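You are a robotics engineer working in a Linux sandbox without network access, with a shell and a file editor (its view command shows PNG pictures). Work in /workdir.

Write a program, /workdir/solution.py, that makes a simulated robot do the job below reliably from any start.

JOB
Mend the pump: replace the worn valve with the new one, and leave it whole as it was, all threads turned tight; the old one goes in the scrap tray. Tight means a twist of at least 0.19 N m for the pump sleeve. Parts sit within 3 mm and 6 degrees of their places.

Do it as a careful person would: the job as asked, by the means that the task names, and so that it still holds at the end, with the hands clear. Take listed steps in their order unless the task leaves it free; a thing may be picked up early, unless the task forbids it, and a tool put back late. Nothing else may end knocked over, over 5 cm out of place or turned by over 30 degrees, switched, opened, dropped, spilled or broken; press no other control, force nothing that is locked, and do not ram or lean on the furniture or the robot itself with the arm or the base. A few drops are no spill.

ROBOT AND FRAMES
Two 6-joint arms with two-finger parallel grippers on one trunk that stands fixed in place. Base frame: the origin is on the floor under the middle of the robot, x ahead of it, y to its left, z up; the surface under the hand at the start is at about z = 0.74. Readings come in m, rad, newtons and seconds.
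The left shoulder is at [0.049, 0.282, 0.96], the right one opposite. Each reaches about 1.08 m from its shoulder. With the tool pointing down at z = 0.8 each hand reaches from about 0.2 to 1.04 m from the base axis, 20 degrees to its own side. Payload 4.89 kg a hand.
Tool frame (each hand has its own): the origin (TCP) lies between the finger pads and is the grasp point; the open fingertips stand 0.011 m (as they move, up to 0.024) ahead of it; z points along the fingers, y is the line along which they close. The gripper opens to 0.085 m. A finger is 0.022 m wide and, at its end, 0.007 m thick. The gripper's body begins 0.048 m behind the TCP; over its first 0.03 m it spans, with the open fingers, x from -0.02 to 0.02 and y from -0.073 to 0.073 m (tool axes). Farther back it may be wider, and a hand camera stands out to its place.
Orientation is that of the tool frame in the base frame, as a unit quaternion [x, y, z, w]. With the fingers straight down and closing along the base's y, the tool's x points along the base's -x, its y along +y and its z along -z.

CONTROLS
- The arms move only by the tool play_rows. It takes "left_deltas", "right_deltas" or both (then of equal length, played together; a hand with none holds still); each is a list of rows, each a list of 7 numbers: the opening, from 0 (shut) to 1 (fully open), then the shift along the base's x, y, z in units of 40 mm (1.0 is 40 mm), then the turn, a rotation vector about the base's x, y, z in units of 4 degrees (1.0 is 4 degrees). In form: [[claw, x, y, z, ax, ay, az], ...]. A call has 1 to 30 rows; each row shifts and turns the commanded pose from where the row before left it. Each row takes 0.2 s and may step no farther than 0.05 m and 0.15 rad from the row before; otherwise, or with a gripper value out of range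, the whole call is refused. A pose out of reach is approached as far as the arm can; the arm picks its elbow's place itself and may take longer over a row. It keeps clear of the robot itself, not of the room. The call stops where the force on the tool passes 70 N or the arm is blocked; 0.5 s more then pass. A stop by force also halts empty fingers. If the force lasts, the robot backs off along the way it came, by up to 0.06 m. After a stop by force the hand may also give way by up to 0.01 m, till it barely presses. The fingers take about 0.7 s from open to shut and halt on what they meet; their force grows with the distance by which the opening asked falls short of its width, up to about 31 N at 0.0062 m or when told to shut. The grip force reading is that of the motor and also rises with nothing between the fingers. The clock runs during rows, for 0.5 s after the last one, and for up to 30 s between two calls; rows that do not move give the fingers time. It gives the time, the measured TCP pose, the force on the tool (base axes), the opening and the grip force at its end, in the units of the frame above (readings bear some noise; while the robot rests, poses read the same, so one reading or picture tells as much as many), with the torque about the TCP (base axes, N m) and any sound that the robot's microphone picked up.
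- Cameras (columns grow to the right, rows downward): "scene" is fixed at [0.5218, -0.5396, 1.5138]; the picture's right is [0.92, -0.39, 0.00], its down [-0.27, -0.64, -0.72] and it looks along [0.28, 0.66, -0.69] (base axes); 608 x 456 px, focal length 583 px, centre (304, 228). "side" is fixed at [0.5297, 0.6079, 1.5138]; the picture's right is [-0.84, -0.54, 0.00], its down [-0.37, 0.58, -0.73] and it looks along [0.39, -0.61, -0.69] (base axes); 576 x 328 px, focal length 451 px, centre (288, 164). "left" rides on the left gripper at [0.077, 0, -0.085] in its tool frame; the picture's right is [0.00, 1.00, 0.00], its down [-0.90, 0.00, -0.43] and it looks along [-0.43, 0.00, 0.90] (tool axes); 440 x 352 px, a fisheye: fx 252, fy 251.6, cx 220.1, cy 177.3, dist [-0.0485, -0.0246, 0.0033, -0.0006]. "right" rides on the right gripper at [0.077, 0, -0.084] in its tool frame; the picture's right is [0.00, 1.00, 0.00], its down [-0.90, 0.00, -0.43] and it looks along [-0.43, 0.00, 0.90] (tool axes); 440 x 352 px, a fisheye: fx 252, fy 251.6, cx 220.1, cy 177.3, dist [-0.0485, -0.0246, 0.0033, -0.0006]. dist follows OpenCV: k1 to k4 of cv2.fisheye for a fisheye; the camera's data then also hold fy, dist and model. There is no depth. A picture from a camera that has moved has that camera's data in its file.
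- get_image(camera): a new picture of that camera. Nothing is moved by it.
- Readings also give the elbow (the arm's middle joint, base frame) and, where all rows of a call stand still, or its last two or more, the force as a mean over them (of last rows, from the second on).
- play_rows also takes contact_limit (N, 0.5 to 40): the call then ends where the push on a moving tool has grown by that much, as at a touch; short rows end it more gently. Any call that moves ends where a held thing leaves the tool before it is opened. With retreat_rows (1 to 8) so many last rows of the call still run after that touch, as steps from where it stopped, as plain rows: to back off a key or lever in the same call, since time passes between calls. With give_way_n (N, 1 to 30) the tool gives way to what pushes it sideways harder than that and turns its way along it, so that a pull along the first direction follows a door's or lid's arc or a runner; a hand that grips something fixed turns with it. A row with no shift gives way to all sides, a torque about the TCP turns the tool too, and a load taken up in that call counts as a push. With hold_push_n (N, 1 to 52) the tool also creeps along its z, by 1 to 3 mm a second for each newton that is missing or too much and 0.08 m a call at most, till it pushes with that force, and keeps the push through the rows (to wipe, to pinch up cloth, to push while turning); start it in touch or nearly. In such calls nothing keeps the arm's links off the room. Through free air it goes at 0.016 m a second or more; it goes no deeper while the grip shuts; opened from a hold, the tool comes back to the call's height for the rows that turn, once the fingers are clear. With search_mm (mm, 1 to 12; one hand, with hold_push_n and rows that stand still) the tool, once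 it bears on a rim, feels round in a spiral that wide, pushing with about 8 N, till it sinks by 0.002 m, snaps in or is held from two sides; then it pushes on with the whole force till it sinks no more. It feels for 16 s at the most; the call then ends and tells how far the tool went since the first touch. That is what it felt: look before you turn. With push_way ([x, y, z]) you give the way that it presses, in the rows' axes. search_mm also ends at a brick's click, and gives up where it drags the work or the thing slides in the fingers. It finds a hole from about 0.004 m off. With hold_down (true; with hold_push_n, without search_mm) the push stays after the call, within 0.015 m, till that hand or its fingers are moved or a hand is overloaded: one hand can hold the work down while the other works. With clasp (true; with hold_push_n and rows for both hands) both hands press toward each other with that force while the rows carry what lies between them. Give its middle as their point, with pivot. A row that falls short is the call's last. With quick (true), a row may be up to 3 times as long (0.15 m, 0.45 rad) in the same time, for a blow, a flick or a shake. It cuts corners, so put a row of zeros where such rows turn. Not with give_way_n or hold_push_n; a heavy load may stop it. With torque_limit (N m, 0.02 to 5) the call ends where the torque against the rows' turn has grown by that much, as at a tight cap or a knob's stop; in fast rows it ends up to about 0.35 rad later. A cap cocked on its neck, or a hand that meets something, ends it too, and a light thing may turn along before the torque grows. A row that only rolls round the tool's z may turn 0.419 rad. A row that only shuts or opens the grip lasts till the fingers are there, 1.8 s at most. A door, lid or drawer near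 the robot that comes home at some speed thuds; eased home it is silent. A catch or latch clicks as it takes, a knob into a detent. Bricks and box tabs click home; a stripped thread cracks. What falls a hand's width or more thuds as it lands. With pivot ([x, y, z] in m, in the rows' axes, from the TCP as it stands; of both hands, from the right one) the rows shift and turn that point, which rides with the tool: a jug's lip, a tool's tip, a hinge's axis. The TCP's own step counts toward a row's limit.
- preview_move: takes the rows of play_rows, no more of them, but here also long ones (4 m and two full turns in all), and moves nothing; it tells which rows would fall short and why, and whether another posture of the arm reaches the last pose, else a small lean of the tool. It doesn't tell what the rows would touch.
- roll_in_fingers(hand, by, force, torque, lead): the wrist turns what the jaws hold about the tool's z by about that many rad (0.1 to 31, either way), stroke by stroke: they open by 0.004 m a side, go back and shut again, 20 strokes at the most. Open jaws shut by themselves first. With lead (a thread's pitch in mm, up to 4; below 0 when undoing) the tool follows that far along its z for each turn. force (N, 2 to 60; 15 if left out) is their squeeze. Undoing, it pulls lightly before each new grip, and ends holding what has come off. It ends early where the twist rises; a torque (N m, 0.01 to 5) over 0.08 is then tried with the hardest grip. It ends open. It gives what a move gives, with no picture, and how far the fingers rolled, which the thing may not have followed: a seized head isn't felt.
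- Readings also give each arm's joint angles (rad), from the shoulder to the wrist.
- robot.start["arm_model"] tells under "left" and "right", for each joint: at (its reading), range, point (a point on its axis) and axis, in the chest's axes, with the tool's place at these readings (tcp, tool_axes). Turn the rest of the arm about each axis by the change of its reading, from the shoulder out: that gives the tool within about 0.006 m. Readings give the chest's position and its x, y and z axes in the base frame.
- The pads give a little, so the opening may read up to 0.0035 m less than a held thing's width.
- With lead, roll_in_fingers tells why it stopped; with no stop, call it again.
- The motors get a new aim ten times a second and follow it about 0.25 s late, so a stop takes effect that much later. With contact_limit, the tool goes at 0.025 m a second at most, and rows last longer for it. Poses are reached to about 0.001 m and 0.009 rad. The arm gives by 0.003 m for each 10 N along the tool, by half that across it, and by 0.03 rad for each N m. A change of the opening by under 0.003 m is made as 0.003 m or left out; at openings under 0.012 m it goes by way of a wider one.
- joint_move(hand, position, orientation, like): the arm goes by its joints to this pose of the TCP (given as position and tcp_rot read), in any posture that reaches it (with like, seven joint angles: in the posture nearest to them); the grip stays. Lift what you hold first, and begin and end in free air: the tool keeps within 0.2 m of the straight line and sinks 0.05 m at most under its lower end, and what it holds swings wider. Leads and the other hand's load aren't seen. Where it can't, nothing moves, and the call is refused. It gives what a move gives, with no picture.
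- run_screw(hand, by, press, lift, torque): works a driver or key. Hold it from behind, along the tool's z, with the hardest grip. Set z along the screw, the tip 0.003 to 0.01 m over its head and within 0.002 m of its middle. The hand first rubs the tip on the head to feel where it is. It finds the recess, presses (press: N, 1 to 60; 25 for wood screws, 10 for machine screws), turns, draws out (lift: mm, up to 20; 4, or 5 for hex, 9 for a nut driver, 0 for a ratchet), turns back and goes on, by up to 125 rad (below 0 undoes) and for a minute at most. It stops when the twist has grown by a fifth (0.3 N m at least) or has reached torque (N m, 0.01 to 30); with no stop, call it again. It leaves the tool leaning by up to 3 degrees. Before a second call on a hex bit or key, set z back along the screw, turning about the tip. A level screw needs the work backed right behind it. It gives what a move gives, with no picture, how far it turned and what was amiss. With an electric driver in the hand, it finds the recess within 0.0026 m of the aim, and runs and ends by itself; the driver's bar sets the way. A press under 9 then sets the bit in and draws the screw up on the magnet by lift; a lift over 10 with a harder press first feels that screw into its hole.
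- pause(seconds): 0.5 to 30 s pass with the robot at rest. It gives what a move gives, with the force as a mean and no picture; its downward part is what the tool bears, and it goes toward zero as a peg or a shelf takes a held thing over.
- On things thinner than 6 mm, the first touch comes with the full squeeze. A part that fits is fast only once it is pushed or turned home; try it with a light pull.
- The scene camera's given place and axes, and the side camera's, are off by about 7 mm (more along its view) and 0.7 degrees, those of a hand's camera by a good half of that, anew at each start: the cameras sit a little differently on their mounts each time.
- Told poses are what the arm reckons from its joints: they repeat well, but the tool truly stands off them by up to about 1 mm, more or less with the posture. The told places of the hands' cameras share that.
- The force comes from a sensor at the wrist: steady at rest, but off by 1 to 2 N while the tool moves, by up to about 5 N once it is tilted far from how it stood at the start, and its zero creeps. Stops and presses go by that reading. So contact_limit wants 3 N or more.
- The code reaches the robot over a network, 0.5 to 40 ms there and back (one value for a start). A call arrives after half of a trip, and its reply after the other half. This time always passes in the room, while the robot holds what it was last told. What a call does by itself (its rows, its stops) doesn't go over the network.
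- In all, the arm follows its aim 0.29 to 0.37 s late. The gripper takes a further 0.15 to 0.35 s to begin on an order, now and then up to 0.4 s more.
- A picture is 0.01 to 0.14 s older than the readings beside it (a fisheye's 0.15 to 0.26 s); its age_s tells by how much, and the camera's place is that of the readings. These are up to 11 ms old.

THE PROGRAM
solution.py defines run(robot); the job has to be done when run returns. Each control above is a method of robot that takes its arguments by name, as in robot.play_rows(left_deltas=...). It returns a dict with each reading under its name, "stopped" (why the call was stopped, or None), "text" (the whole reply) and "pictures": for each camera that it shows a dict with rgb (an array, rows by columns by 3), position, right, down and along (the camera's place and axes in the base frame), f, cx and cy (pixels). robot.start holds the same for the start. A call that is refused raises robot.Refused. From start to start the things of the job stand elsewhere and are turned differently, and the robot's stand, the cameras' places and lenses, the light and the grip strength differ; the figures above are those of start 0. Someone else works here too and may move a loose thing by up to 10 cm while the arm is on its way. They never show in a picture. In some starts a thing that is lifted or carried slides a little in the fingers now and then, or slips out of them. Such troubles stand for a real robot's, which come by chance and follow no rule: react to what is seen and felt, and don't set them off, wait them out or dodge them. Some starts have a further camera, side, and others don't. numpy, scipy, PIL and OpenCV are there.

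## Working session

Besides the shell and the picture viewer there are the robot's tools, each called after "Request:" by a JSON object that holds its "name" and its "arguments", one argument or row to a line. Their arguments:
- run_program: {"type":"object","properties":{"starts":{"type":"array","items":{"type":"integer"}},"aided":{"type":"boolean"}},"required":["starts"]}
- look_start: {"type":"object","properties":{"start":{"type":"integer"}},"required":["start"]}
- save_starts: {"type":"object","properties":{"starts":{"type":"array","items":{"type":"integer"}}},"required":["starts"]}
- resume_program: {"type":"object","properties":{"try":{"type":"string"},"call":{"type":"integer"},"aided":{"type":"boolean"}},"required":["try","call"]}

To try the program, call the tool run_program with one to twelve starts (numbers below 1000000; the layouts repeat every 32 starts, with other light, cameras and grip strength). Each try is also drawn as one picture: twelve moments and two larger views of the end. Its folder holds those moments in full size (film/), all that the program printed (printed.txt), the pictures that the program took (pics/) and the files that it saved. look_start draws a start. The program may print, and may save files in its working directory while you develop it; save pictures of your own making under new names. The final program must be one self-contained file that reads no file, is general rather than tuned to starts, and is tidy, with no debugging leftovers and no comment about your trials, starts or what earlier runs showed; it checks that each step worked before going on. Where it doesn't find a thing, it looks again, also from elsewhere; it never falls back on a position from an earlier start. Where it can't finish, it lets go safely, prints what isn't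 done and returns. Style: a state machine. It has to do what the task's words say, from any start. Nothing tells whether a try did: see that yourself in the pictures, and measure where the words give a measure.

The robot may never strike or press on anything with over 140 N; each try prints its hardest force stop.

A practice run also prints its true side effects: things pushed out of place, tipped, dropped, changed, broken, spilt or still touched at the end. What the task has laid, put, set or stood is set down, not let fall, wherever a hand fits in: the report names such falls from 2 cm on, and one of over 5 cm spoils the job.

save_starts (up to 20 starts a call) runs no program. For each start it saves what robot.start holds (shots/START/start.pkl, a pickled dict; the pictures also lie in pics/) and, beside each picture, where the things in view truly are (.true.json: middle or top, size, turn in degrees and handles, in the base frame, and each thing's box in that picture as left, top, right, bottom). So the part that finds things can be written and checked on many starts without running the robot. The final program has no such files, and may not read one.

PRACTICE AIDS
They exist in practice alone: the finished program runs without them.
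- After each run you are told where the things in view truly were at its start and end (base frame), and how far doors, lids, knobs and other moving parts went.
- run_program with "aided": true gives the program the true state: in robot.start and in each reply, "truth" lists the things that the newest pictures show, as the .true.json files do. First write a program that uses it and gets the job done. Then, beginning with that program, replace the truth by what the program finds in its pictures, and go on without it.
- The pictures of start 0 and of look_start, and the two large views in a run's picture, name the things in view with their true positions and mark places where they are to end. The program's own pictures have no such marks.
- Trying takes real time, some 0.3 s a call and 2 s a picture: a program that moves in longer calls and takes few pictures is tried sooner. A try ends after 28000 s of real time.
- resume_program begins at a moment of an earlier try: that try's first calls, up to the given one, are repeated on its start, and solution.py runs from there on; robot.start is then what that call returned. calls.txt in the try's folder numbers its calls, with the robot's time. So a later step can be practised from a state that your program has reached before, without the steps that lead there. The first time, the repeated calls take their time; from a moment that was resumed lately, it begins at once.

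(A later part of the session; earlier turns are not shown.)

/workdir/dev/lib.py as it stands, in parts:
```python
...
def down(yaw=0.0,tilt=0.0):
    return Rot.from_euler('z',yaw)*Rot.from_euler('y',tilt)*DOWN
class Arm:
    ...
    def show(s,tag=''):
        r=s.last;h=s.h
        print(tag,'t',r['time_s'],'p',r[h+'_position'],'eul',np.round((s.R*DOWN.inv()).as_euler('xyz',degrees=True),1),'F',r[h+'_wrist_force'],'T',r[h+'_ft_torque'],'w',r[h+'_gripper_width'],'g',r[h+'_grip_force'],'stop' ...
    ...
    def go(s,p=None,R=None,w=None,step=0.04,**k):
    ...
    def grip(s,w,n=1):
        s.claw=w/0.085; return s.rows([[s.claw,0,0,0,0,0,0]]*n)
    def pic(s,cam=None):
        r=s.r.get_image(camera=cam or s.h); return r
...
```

View /workdir/runs/003_start0/film.png

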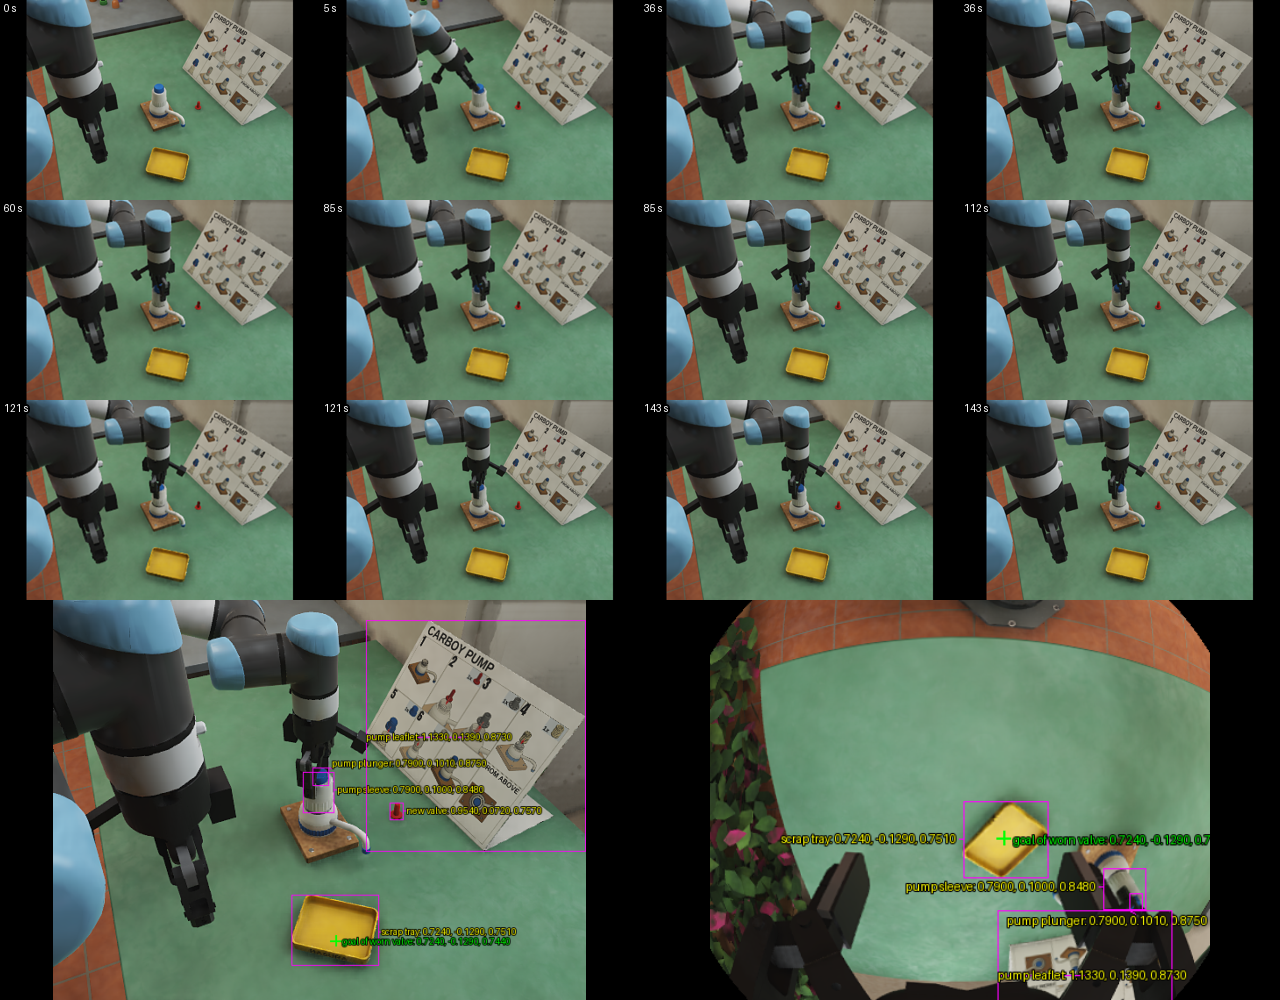

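```bash
cd /workdir; cat > dev/mont.py <<'E'
import sys,glob
from PIL import Image, ImageDraw
out=sys.argv[1]; sc=float(sys.argv[2]); nc=int(sys.argv[3]); fs=sys.argv[4:]
crop=None
if fs[0].startswith('crop='): crop=tuple(map(int,fs[0][5:].split(','))); fs=fs[1:]
ims=[Image.open(f).convert('RGB') for f in fs]
if crop: ims=[i.crop(crop) for i in ims]
ims=[i.resize((int(i.width*sc),int(i.height*sc)),Image.LANCZOS) for i in ims]
w=max(i.width for i in ims);h=max(i.height for i in ims)
W=Image.new('RGB',(w*nc,h*((len(ims)+nc-1)//nc)))
for k,i in enumerate(ims):
    ImageDraw.Draw(i).text((3,3),fs[k].split('/')[-1],fill=(255,255,0))
    W.paste(i,((k%nc)*w,(k//nc)*h))
W.save(out)
E
python3 dev/mont.py view/m.png 1.4 3 runs/003_start0/pics/0{02,04,07,09,14}_left.png
```

```text
(no output)
```

View /workdir/view/m.png

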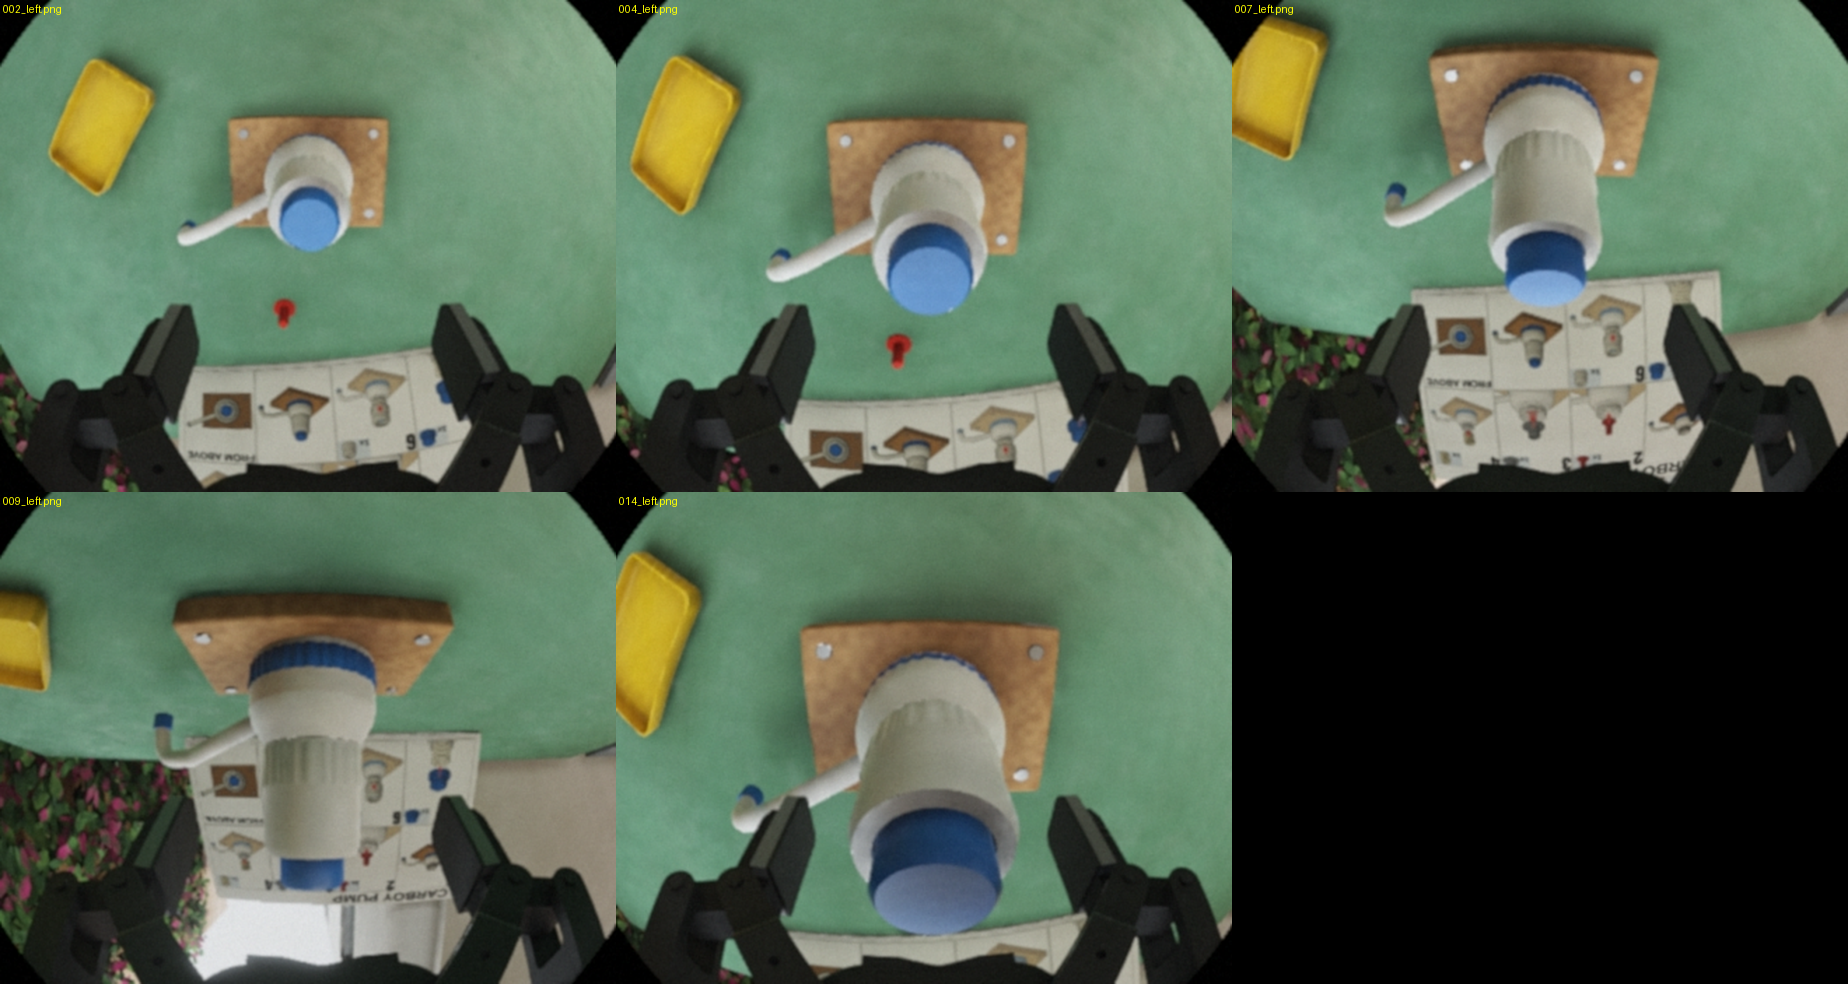

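```bash
cd /workdir; cat >> dev/lib.py <<'E'
def pt(r,skip=('scrap tray','pump leaflet')):
    for t in r.get('truth',[]):
        if t['name'] not in skip: print('   ',t['name'],t['centre'],t['size'],'yaw',t['yaw'],'tilt',t['tilt'],t['foot_top_z'])
def views(a,c,zt):
    a.go([c[0],c[1],zt+0.06],down()); a.pic()
    a.go([c[0]+0.077,c[1],zt+0.04],down()); a.pic()
    a.go([c[0]-0.03,c[1],zt+0.06],down(0,-0.5))
    a.go([c[0]-0.06,c[1],zt-0.03],down(0,-1.0)); r=a.pic(); pt(r)
    a.go([c[0]-0.06,c[1],zt+0.06],down(0,-0.5))
    a.go([c[0],c[1],zt+0.06],down())
E
cat > dev/e2.py <<'E'
def run(robot):
    a=Arm(robot,'left'); a.claw=0
    c=np.array([0.79,0.1])
    a.show()
    a.go(a.p+[0,0,0.04],step=0.01); a.show(); pt(a.pic('scene'))
    a.go(a.p+[0,0,0.06],step=0.01); a.show(); pt(a.pic('scene'))
    a.go([0.70,0.30,0.98],down()); a.show(); pt(a.pic())
    a.go([0.70,0.30,0.81]); a.show(); pt(a.pic())
    a.go([0.70,0.30,0.78],contact_limit=4,step=0.004); a.show(); print(a.last['text'][-300:])
    a.grip(0.085); a.show(); pt(a.pic())
    a.go([0.70,0.30,0.86]); a.pic()
    a.go([0.70,0.30,0.96])
    views(a,c,0.892)
    a.go([0.79,0.1,0.896]); a.show(); a.pic()
    a.grip(0.0); a.show(); a.pic()
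    a.go(a.p+[0,0,0.06],step=0.01); a.show(); pt(a.pic()); pt(a.pic('scene'))
    a.go([0.78,0.30,0.96]); 
    a.go([0.78,0.30,0.79]); 
    a.go([0.78,0.30,0.76],contact_limit=4,step=0.004); a.show(); 
    a.grip(0.085); a.show(); pt(a.pic())
    a.go([0.78,0.30,0.96])
    views(a,c,0.88)
E
cat dev/lib.py dev/e2.py > solution.py
```

```text
(no output)
```

Request:
{"name": "resume_program", "arguments": {
  "try": "runs/003_start0",
  "call": 21,
  "aided": true
}}

```text
start 0: the program ran to its end; ended at 170 s after 45 calls; force stops 0; side effects: none; picture: runs/004_start0/film.png
truly, at the start (base frame, m): new valve middle [0.954, 0.072, 0.757], turned 80.0 degrees; pump plunger middle [0.79, 0.1, 0.875], turned -90.0 degrees; pump sleeve middle [0.79, 0.1, 0.842], turned -90.0 degrees; scrap tray top [0.724, -0.129, 0.744], turned -38.0 degrees; scrap tray middle [0.724, -0.129, 0.751], turned -38.0 degrees
truly, at the end (base frame, m): new valve middle [0.954, 0.072, 0.757], turned 80.0 degrees; pump bellows middle [0.791, 0.101, 0.842], turned -88.0 degrees; pump plunger middle [0.781, 0.3, 0.757], turned -86.0 degrees; pump sleeve middle [0.7, 0.3, 0.771], turned -91.0 degrees; scrap tray top [0.724, -0.129, 0.744], turned -38.0 degrees; scrap tray middle [0.724, -0.129, 0.751], turned -38.0 degrees; pump leaflet middle [1.133, 0.139, 0.873], turned -84.0 degrees
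2] F [0.1, 0.0, 0.4] T [-0.01, 0.0, 0.01] w 0.0847 g 0.0 stop None
 t 150.6 p [0.7903, 0.1002, 0.8961] eul [ 0.   0.  -0.2] F [0.0, 0.0, 0.3] T [0.0, -0.02, 0.0] w 0.0365 g 30.8 stop None
 t 152.5 p [0.7897, 0.1007, 0.9565] eul [ 0.   0.  -0.2] F [0.3, 0.8, 0.0] T [-0.12, 0.03, -0.02] w 0.0365 g 30.8 stop None
    new valve [0.954, 0.072, 0.757] [0.026, 0.026, 0.034] yaw 80.0 tilt 0 [0.74, 0.774]
    valve guide [0.79, 0.1, 0.829] [0.039, 0.039, 0.028] yaw -90.0 tilt 0 [0.815, 0.843]
    pump bellows [0.791, 0.101, 0.842] [0.038, 0.038, 0.046] yaw -88.0 tilt 0 [0.819, 0.865]
    pump plunger [0.79, 0.1, 0.936] [0.046, 0.046, 0.034] yaw -86.0 tilt 0 [0.918, 0.953]
    pump sleeve [0.7, 0.3, 0.771] [0.056, 0.056, 0.062] yaw -91.0 tilt 0 [0.74, 0.802]
    worn valve [0.79, 0.1, 0.828] [0.026, 0.026, 0.034] yaw -90.0 tilt 0 [0.811, 0.845]
    new valve [0.954, 0.072, 0.757] [0.026, 0.026, 0.034] yaw 80.0 tilt 0 [0.74, 0.774]
    valve guide [0.79, 0.1, 0.829] [0.039, 0.039, 0.028] yaw -90.0 tilt 0 [0.815, 0.843]
    pump bellows [0.791, 0.101, 0.842] [0.038, 0.038, 0.046] yaw -88.0 tilt 0 [0.819, 0.865]
    pump plunger [0.79, 0.1, 0.936] [0.046, 0.046, 0.034] yaw -86.0 tilt 0 [0.918, 0.953]
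    pump sleeve [0.7, 0.3, 0.771] [0.056, 0.056, 0.062] yaw -91.0 tilt 0 [0.74, 0.802]
    worn valve [0.79, 0.1, 0.828] [0.026, 0.026, 0.034] yaw -90.0 tilt 0 [0.811, 0.845]
 t 157.7 p [0.7803, 0.3005, 0.7781] eul [ 0.   0.  -0.2] F [-0.1, -0.1, 0.8] T [-0.01, -0.01, 0.0] w 0.0365 g 30.1 stop stopped in row 6 (left hand): the force on the tool changed by as much as was asked; the commanded pose now lies on the row's line, as far along as the tool got
 t 159.3 p [0.7803, 0.3005, 0.7781] eul [ 0.   0.  -0.2] F [-0.1, 0.0, 0.4] T [0.0, -0.02, 0.0] w 0.0852 g 0.1 stop None
    new valve [0.954, 0.072, 0.757] [0.026, 0.026, 0.034] yaw 80.0 tilt 0 [0.74, 0.774]
    pump bellows [0.791, 0.101, 0.842] [0.038, 0.038, 0.046] yaw -88.0 tilt 0 [0.819, 0.865]
    pump plunger [0.781, 0.3, 0.757] [0.046, 0.046, 0.034] yaw -86.0 tilt 0 [0.74, 0.774]
    pump sleeve [0.7, 0.3, 0.771] [0.056, 0.056, 0.062] yaw -91.0 tilt 0 [0.74, 0.802]
    new valve [0.954, 0.072, 0.757] [0.026, 0.026, 0.034] yaw 80.0 tilt 0 [0.74, 0.774]
    pump bellows [0.791, 0.101, 0.842] [0.038, 0.038, 0.046] yaw -88.0 tilt 0 [0.819, 0.865]
    pump plunger [0.781, 0.3, 0.757] [0.046, 0.046, 0.034] yaw -86.0 tilt 0 [0.74, 0.774]
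    pump sleeve [0.7, 0.3, 0.771] [0.056, 0.056, 0.062] yaw -91.0 tilt 0 [0.74, 0.802]
```

```bash
cd /workdir; grep -v -E "^right_|^chest|scrap tray|leaflet|new valve|elbow|joint" runs/004_start0/printed.txt | cut -c1-300 | head -40; ls runs/004_start0/pics/*.png | xargs -n1 basename | tr '\n' ' '; python3 dev/mont.py view/m.png 1.0 4 $(ls runs/004_start0/pics/*_left.png | tail -n +2)
```

```text
 t 121.1 p [0.7903, 0.1014, 0.8794] eul [  0.7   0.9 139.5] F [0.4, -0.2, -0.4] T [0.03, 0.07, 0.0] w 0.0559 g 30.3 stop it has come off its thread and is still held
 t 122.8 p [0.7901, 0.1015, 0.9201] eul [  0.7   0.9 139.5] F [0.1, 0.1, -0.6] T [-0.03, -0.01, -0.01] w 0.0559 g 30.5 stop None
    pump bellows [0.791, 0.101, 0.842] [0.038, 0.038, 0.046] yaw -88.0 tilt 0 [0.819, 0.865]
    pump plunger [0.791, 0.101, 0.875] [0.046, 0.046, 0.034] yaw -86.0 tilt 0 [0.858, 0.892]
    pump sleeve [0.79, 0.101, 0.894] [0.056, 0.056, 0.062] yaw 49.0 tilt 2 [0.862, 0.927]
 t 124.7 p [0.7899, 0.1013, 0.9794] eul [  0.7   0.9 139.5] F [0.1, -0.3, -0.8] T [0.04, 0.02, -0.02] w 0.0559 g 30.4 stop None
    pump bellows [0.791, 0.101, 0.842] [0.038, 0.038, 0.046] yaw -88.0 tilt 0 [0.819, 0.865]
    pump plunger [0.791, 0.101, 0.875] [0.046, 0.046, 0.034] yaw -86.0 tilt 0 [0.858, 0.892]
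    pump sleeve [0.79, 0.101, 0.954] [0.056, 0.056, 0.062] yaw 49.0 tilt 2 [0.922, 0.986]
 t 129.2 p [0.701, 0.3008, 0.9801] eul [0.3 0.2 0.1] F [0.5, 0.2, -0.3] T [-0.03, 0.06, -0.01] w 0.0559 g 30.6 stop None
    pump bellows [0.791, 0.101, 0.842] [0.038, 0.038, 0.046] yaw -88.0 tilt 0 [0.819, 0.865]
    pump plunger [0.791, 0.101, 0.875] [0.046, 0.046, 0.034] yaw -86.0 tilt 0 [0.858, 0.892]
    pump sleeve [0.701, 0.301, 0.954] [0.056, 0.056, 0.062] yaw -91.0 tilt 1 [0.923, 0.986]
 t 130.9 p [0.6995, 0.2994, 0.8096] eul [ 0.1 -0.   0.1] F [0.4, 0.0, -0.4] T [0.0, 0.05, -0.01] w 0.0559 g 30.7 stop None
    pump bellows [0.791, 0.101, 0.842] [0.038, 0.038, 0.046] yaw -88.0 tilt 0 [0.819, 0.865]
    pump plunger [0.791, 0.101, 0.875] [0.046, 0.046, 0.034] yaw -86.0 tilt 0 [0.858, 0.892]
    pump sleeve [0.699, 0.3, 0.784] [0.056, 0.056, 0.062] yaw -91.0 tilt 1 [0.752, 0.816]
 t 132.6 p [0.7002, 0.3003, 0.7967] eul [ 0.1 -0.1  0.1] F [0.6, -0.2, 0.7] T [0.0, 0.02, 0.01] w 0.0559 g 30.1 stop stopped in row 6 (left hand): the force on the tool changed by as much as was asked; the commanded pose now lies on the row's line, as far along as the tool got
about the tool's z of: [2.967, -2.967]
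stopped in row 6 (left hand): the force on the tool changed by as much as was asked; the commanded pose now lies on the row's line, as far along as the tool got
 t 134.1 p [0.7002, 0.3004, 0.7967] eul [ 0.1 -0.   0.1] F [0.1, 0.0, 0.2] T [0.0, 0.02, 0.0] w 0.0847 g 0.0 stop None
    pump bellows [0.791, 0.101, 0.842] [0.038, 0.038, 0.046] yaw -88.0 tilt 0 [0.819, 0.865]
    pump plunger [0.791, 0.101, 0.875] [0.046, 0.046, 0.034] yaw -86.0 tilt 0 [0.858, 0.892]
    pump sleeve [0.7, 0.3, 0.771] [0.056, 0.056, 0.062] yaw -91.0 tilt 0 [0.74, 0.802]
    pump bellows [0.791, 0.101, 0.842] [0.038, 0.038, 0.046] yaw -88.0 tilt 0 [0.819, 0.865]
    pump plunger [0.791, 0.101, 0.875] [0.046, 0.046, 0.034] yaw -86.0 tilt 0 [0.858, 0.892]
    pump sleeve [0.7, 0.3, 0.771] [0.056, 0.056, 0.062] yaw -91.0 tilt 0 [0.74, 0.802]
 t 148.4 p [0.7901, 0.1001, 0.8964] eul [ 0.   0.  -0.2] F [0.1, 0.0, 0.4] T [-0.01, 0.0, 0.01] w 0.0847 g 0.0 stop None
 t 150.6 p [0.7903, 0.1002, 0.8961] eul [ 0.   0.  -0.2] F [0.0, 0.0, 0.3] T [0.0, -0.02, 0.0] w 0.0365 g 30.8 stop None
 t 152.5 p [0.7897, 0.1007, 0.9565] eul [ 0.   0.  -0.2] F [0.3, 0.8, 0.0] T [-0.12, 0.03, -0.02] w 0.0365 g 30.8 stop None
    valve guide [0.79, 0.1, 0.829] [0.039, 0.039, 0.028] yaw -90.0 tilt 0 [0.815, 0.843]
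    pump bellows [0.791, 0.101, 0.842] [0.038, 0.038, 0.046] yaw -88.0 tilt 0 [0.819, 0.865]
    pump plunger [0.79, 0.1, 0.936] [0.046, 0.046, 0.034] yaw -86.0 tilt 0 [0.918, 0.953]
    pump sleeve [0.7, 0.3, 0.771] [0.056, 0.056, 0.062] yaw -91.0 tilt 0 [0.74, 0.802]
    worn valve [0.79, 0.1, 0.828] [0.026, 0.026, 0.034] yaw -90.0 tilt 0 [0.811, 0.845]
    valve guide [0.79, 0.1, 0.829] [0.039, 0.039, 0.028] yaw -90.0 tilt 0 [0.815, 0.843]
    pump bellows [0.791, 0.101, 0.842] [0.038, 0.038, 0.046] yaw -88.0 tilt 0 [0.819, 0.865]
    pump plunger [0.79, 0.1, 0.936] [0.046, 0.046, 0.034] yaw -86.0 tilt 0 [0.918, 0.953]
    pump sleeve [0.7, 0.3, 0.771] [0.056, 0.056, 0.062] yaw -91.0 tilt 0 [0.74, 0.802]
    worn valve [0.79, 0.1, 0.828] [0.026, 0.026, 0.034] yaw -90.0 tilt 0 [0.811, 0.845]
031_scene.png 033_scene.png 035_left.png 037_left.png 041_left.png 043_left.png 046_left.png 049_left.png 052_left.png 057_left.png 059_left.png 061_left.png 062_scene.png 067_left.png 071_left.png 073_left.png 076_left.png 
```

View /workdir/view/m.png

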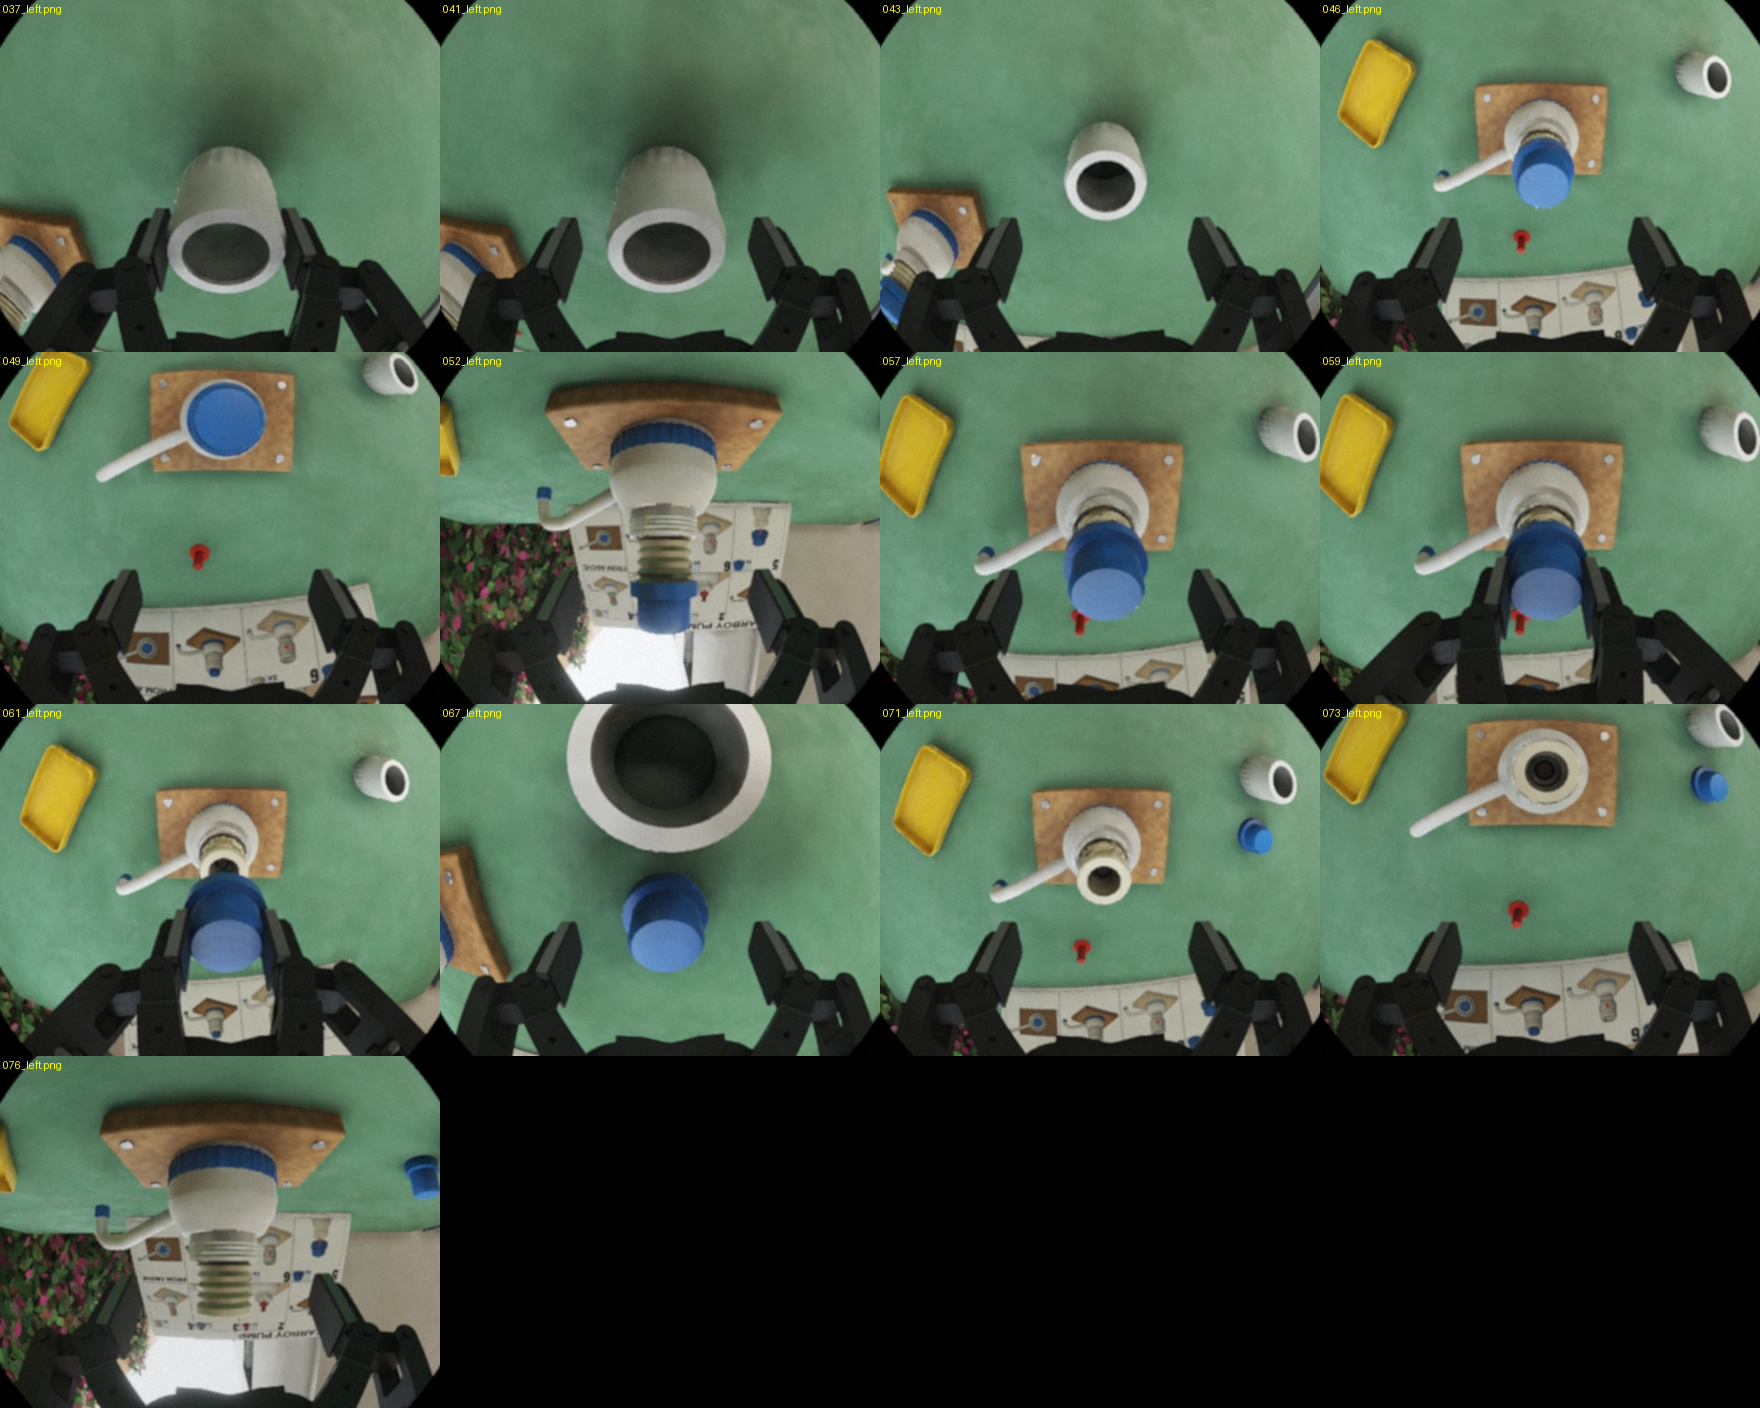

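```bash
cd /workdir; tail -3 runs/004_start0/calls.txt; cat > dev/e3.py <<'E'
def run(robot):
    a=Arm(robot,'left')
    c=np.array([0.79,0.1])
    a.go([0.79,0.1,0.865]); a.show(); a.pic()
    a.grip(0.0); a.show('bellows'); pt(a.pic())
    a.go(a.p+[0,0,0.06],step=0.01); a.show(); pt(a.pic())
    a.go([0.86,0.30,0.93]); 
    a.go([0.86,0.30,0.795]); 
    a.go([0.86,0.30,0.76],contact_limit=4,step=0.004); a.show(); 
    a.grip(0.085); a.show(); pt(a.pic())
    a.go([0.86,0.30,0.93])
    views(a,c,0.85)
    a.go([0.79,0.1,0.854],w=0.04); a.show(); a.pic()
    a.grip(0.0); a.show('guide'); pt(a.pic())
    a.go(a.p+[0,0,0.06],step=0.01); a.show(); pt(a.pic())
    a.go([0.78,0.22,0.93]); 
    a.go([0.78,0.22,0.79]); 
    a.go([0.78,0.22,0.76],contact_limit=4,step=0.004); a.show(); 
    a.grip(0.085); a.show(); pt(a.pic())
    a.go([0.78,0.22,0.93])
    views(a,c,0.85)
    a.go([0.79,0.1,0.854],w=0.04); a.show(); a.pic()
    a.grip(0.0); a.show('valve'); pt(a.pic())
    a.go(a.p+[0,0,0.06],step=0.01); a.show(); pt(a.pic())
    a.go([0.724,-0.129,0.93]); 
    a.go([0.724,-0.129,0.80]); 
    a.go([0.724,-0.129,0.76],contact_limit=4,step=0.004); a.show(); 
    a.grip(0.085); a.show(); pt(a.pic())
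    a.go([0.724,-0.129,0.93])
    views(a,c,0.84)
E
cat dev/lib.py dev/e3.py > solution.py
```

```text
64 167.3 s get_image
65 168.8 s play_rows
66 170.3 s play_rows
```

Request:
{"name": "resume_program", "arguments": {
  "try": "runs/004_start0",
  "call": 66,
  "aided": true
}}

```text
start 0: the program ran to its end; ended at 242 s after 63 calls; force stops 0; side effects: none; picture: runs/005_start0/film.png
truly, at the start (base frame, m): new valve middle [0.954, 0.072, 0.757], turned 80.0 degrees; pump plunger middle [0.79, 0.1, 0.875], turned -90.0 degrees; pump sleeve middle [0.79, 0.1, 0.842], turned -90.0 degrees; scrap tray top [0.724, -0.129, 0.744], turned -38.0 degrees; scrap tray middle [0.724, -0.129, 0.751], turned -38.0 degrees
truly, at the end (base frame, m): new valve middle [0.954, 0.072, 0.757], turned 80.0 degrees; valve guide middle [0.78, 0.22, 0.754], turned -90.0 degrees; pump bellows middle [0.862, 0.3, 0.763], turned -88.0 degrees; pump plunger middle [0.781, 0.3, 0.757], turned -86.0 degrees; pump sleeve middle [0.7, 0.3, 0.771], turned -91.0 degrees; worn valve middle [0.725, -0.13, 0.761], turned -102.0 degrees; scrap tray top [0.724, -0.129, 0.744], turned -38.0 degrees; scrap tray middle [0.724, -0.129, 0.751], turned -38.0 degrees; pump leaflet middle [1.133, 0.139, 0.873], turned -84.0 degrees
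t 0 [0.74, 0.774]
    valve guide [0.78, 0.22, 0.754] [0.039, 0.039, 0.028] yaw -90.0 tilt 0 [0.74, 0.768]
    pump bellows [0.862, 0.3, 0.763] [0.038, 0.038, 0.046] yaw -88.0 tilt 0 [0.74, 0.786]
    pump plunger [0.781, 0.3, 0.757] [0.046, 0.046, 0.034] yaw -86.0 tilt 0 [0.74, 0.774]
    pump sleeve [0.7, 0.3, 0.771] [0.056, 0.056, 0.062] yaw -91.0 tilt 0 [0.74, 0.802]
    worn valve [0.79, 0.1, 0.828] [0.026, 0.026, 0.034] yaw -90.0 tilt 1 [0.811, 0.845]
 t 220.2 p [0.7898, 0.1001, 0.9139] eul [-0.1  0.   0. ] F [0.5, -0.4, 0.5] T [0.05, 0.08, -0.02] w 0.0101 g 30.9 stop None
    new valve [0.954, 0.072, 0.757] [0.026, 0.026, 0.034] yaw 80.0 tilt 0 [0.74, 0.774]
    valve guide [0.78, 0.22, 0.754] [0.039, 0.039, 0.028] yaw -90.0 tilt 0 [0.74, 0.768]
    pump bellows [0.862, 0.3, 0.763] [0.038, 0.038, 0.046] yaw -88.0 tilt 0 [0.74, 0.786]
    pump plunger [0.781, 0.3, 0.757] [0.046, 0.046, 0.034] yaw -86.0 tilt 0 [0.74, 0.774]
    pump sleeve [0.7, 0.3, 0.771] [0.056, 0.056, 0.062] yaw -91.0 tilt 0 [0.74, 0.802]
    worn valve [0.79, 0.1, 0.888] [0.026, 0.026, 0.034] yaw -90.0 tilt 1 [0.871, 0.905]
 t 226.3 p [0.7241, -0.1293, 0.786] eul [-0.2 -0.2  0. ] F [1.2, -0.2, 1.2] T [0.05, 0.12, 0.0] w 0.0101 g 31.2 stop stopped in row 6 (left hand): the force on the tool changed by as much as was asked; the commanded pose now lies on the row's line, as far along as the tool got
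 t 228.2 p [0.7241, -0.1293, 0.7859] eul [-0.2 -0.2  0. ] F [0.4, 0.1, 0.2] T [-0.01, 0.06, 0.0] w 0.0852 g 0.1 stop None
    new valve [0.954, 0.072, 0.757] [0.026, 0.026, 0.034] yaw 80.0 tilt 0 [0.74, 0.774]
    valve guide [0.78, 0.22, 0.754] [0.039, 0.039, 0.028] yaw -90.0 tilt 0 [0.74, 0.768]
    pump plunger [0.781, 0.3, 0.757] [0.046, 0.046, 0.034] yaw -86.0 tilt 0 [0.74, 0.774]
    pump sleeve [0.7, 0.3, 0.771] [0.056, 0.056, 0.062] yaw -91.0 tilt 0 [0.74, 0.802]
    worn valve [0.725, -0.13, 0.761] [0.026, 0.026, 0.034] yaw -102.0 tilt 0 [0.744, 0.778]
    new valve [0.954, 0.072, 0.757] [0.026, 0.026, 0.034] yaw 80.0 tilt 0 [0.74, 0.774]
    valve guide [0.78, 0.22, 0.754] [0.039, 0.039, 0.028] yaw -90.0 tilt 0 [0.74, 0.768]
    pump bellows [0.862, 0.3, 0.763] [0.038, 0.038, 0.046] yaw -88.0 tilt 0 [0.74, 0.786]
    pump plunger [0.781, 0.3, 0.757] [0.046, 0.046, 0.034] yaw -86.0 tilt 0 [0.74, 0.774]
    pump sleeve [0.7, 0.3, 0.771] [0.056, 0.056, 0.062] yaw -91.0 tilt 0 [0.74, 0.802]
    worn valve [0.725, -0.13, 0.761] [0.026, 0.026, 0.034] yaw -102.0 tilt 0 [0.744, 0.778]
```

```bash
cd /workdir; R=$(ls -d runs/* | tail -1); grep -v -E "sleeve|plunger|scrap tray|leaflet|new valve|elbow|joint" $R/printed.txt | cut -c1-170 | head -60; python3 dev/mont.py view/m.png 1.0 4 $(ls $R/pics/*_left.png | tail -n 20)
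```

```text
 t 171.4 p [0.79, 0.1002, 0.8648] eul [0.1 0.1 0. ] F [0.7, 0.2, 0.0] T [-0.02, 0.1, 0.0] w 0.0852 g 0.1 stop None
bellows t 173.8 p [0.79, 0.1003, 0.865] eul [0.1 0.1 0. ] F [0.5, -0.3, 0.4] T [0.04, 0.09, 0.0] w 0.0379 g 30.4 stop None
    valve guide [0.79, 0.1, 0.829] [0.039, 0.039, 0.028] yaw -90.0 tilt 0 [0.815, 0.843]
    pump bellows [0.791, 0.1, 0.842] [0.038, 0.038, 0.046] yaw -88.0 tilt 0 [0.819, 0.865]
 t 175.9 p [0.7904, 0.1, 0.9253] eul [0.1 0.1 0. ] F [0.2, 0.1, -0.1] T [-0.01, 0.02, -0.01] w 0.0379 g 30.5 stop None
    valve guide [0.79, 0.1, 0.829] [0.039, 0.039, 0.028] yaw -90.0 tilt 0 [0.815, 0.843]
    pump bellows [0.791, 0.1, 0.902] [0.038, 0.038, 0.046] yaw -88.0 tilt 0 [0.879, 0.925]
    worn valve [0.79, 0.1, 0.828] [0.026, 0.026, 0.034] yaw -90.0 tilt 0 [0.811, 0.845]
 t 180.8 p [0.8611, 0.2999, 0.7861] eul [0.2 0.  0. ] F [0.0, -0.1, 1.5] T [0.01, 0.05, 0.0] w 0.0379 g 30.5 stop stopped in row 5 (left hand): the force on the tool chan
 t 182.3 p [0.8611, 0.2998, 0.7861] eul [0.2 0.  0. ] F [0.2, 0.2, 0.2] T [-0.03, 0.05, 0.0] w 0.0852 g 0.0 stop None
    pump bellows [0.862, 0.3, 0.763] [0.038, 0.038, 0.046] yaw -88.0 tilt 0 [0.74, 0.786]
    valve guide [0.79, 0.1, 0.829] [0.039, 0.039, 0.028] yaw -90.0 tilt 0 [0.815, 0.843]
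    pump bellows [0.862, 0.3, 0.763] [0.038, 0.038, 0.046] yaw -88.0 tilt 0 [0.74, 0.786]
 t 194.7 p [0.79, 0.0994, 0.8537] eul [-0.1  0.   0.1] F [0.3, 0.1, 0.4] T [-0.02, 0.05, 0.0] w 0.0403 g 0.2 stop None
guide t 196.2 p [0.79, 0.0994, 0.8537] eul [-0.1  0.   0.1] F [0.1, 0.3, 0.7] T [-0.03, 0.01, -0.01] w 0.0209 g 30.6 stop None
    valve guide [0.79, 0.099, 0.829] [0.039, 0.039, 0.028] yaw -90.0 tilt 0 [0.815, 0.843]
    pump bellows [0.862, 0.3, 0.763] [0.038, 0.038, 0.046] yaw -88.0 tilt 0 [0.74, 0.786]
    worn valve [0.79, 0.1, 0.828] [0.026, 0.026, 0.034] yaw -90.0 tilt 0 [0.811, 0.845]
 t 198.2 p [0.7899, 0.0995, 0.9144] eul [-0.1  0.   0.1] F [0.5, -0.4, 0.0] T [0.06, 0.07, -0.02] w 0.0209 g 30.4 stop None
    valve guide [0.79, 0.099, 0.89] [0.039, 0.039, 0.028] yaw -90.0 tilt 0 [0.876, 0.904]
    pump bellows [0.862, 0.3, 0.763] [0.038, 0.038, 0.046] yaw -88.0 tilt 0 [0.74, 0.786]
    worn valve [0.79, 0.1, 0.828] [0.026, 0.026, 0.034] yaw -90.0 tilt 0 [0.811, 0.845]
 t 202.8 p [0.7803, 0.2201, 0.7791] eul [-0.1 -0.1  0.1] F [0.4, -0.1, 1.3] T [0.0, 0.02, 0.01] w 0.0209 g 30.8 stop stopped in row 6 (left hand): the force on the tool c
 t 204.9 p [0.7803, 0.2201, 0.7791] eul [-0.1 -0.1  0.1] F [0.1, -0.1, 0.2] T [0.01, 0.01, 0.0] w 0.0852 g 0.1 stop None
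    valve guide [0.78, 0.22, 0.754] [0.039, 0.039, 0.028] yaw -90.0 tilt 0 [0.74, 0.768]
    pump bellows [0.862, 0.3, 0.763] [0.038, 0.038, 0.046] yaw -88.0 tilt 0 [0.74, 0.786]
    worn valve [0.79, 0.1, 0.828] [0.026, 0.026, 0.034] yaw -90.0 tilt 0 [0.811, 0.845]
    valve guide [0.78, 0.22, 0.754] [0.039, 0.039, 0.028] yaw -90.0 tilt 0 [0.74, 0.768]
    pump bellows [0.862, 0.3, 0.763] [0.038, 0.038, 0.046] yaw -88.0 tilt 0 [0.74, 0.786]
    worn valve [0.79, 0.1, 0.828] [0.026, 0.026, 0.034] yaw -90.0 tilt 0 [0.811, 0.845]
 t 216.8 p [0.7897, 0.1001, 0.854] eul [-0.1  0.   0. ] F [0.6, -0.6, 0.4] T [0.08, 0.08, -0.01] w 0.0401 g 0.1 stop None
valve t 218.3 p [0.7897, 0.1001, 0.8541] eul [-0.1  0.   0. ] F [0.4, -0.8, 0.9] T [0.11, 0.07, 0.0] w 0.0101 g 30.9 stop None
    valve guide [0.78, 0.22, 0.754] [0.039, 0.039, 0.028] yaw -90.0 tilt 0 [0.74, 0.768]
    pump bellows [0.862, 0.3, 0.763] [0.038, 0.038, 0.046] yaw -88.0 tilt 0 [0.74, 0.786]
    worn valve [0.79, 0.1, 0.828] [0.026, 0.026, 0.034] yaw -90.0 tilt 1 [0.811, 0.845]
 t 220.2 p [0.7898, 0.1001, 0.9139] eul [-0.1  0.   0. ] F [0.5, -0.4, 0.5] T [0.05, 0.08, -0.02] w 0.0101 g 30.9 stop None
    valve guide [0.78, 0.22, 0.754] [0.039, 0.039, 0.028] yaw -90.0 tilt 0 [0.74, 0.768]
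    pump bellows [0.862, 0.3, 0.763] [0.038, 0.038, 0.046] yaw -88.0 tilt 0 [0.74, 0.786]
    worn valve [0.79, 0.1, 0.888] [0.026, 0.026, 0.034] yaw -90.0 tilt 1 [0.871, 0.905]
 t 226.3 p [0.7241, -0.1293, 0.786] eul [-0.2 -0.2  0. ] F [1.2, -0.2, 1.2] T [0.05, 0.12, 0.0] w 0.0101 g 31.2 stop stopped in row 6 (left hand): the force on the tool c
 t 228.2 p [0.7241, -0.1293, 0.7859] eul [-0.2 -0.2  0. ] F [0.4, 0.1, 0.2] T [-0.01, 0.06, 0.0] w 0.0852 g 0.1 stop None
    valve guide [0.78, 0.22, 0.754] [0.039, 0.039, 0.028] yaw -90.0 tilt 0 [0.74, 0.768]
    worn valve [0.725, -0.13, 0.761] [0.026, 0.026, 0.034] yaw -102.0 tilt 0 [0.744, 0.778]
    valve guide [0.78, 0.22, 0.754] [0.039, 0.039, 0.028] yaw -90.0 tilt 0 [0.74, 0.768]
    pump bellows [0.862, 0.3, 0.763] [0.038, 0.038, 0.046] yaw -88.0 tilt 0 [0.74, 0.786]
    worn valve [0.725, -0.13, 0.761] [0.026, 0.026, 0.034] yaw -102.0 tilt 0 [0.744, 0.778]
```

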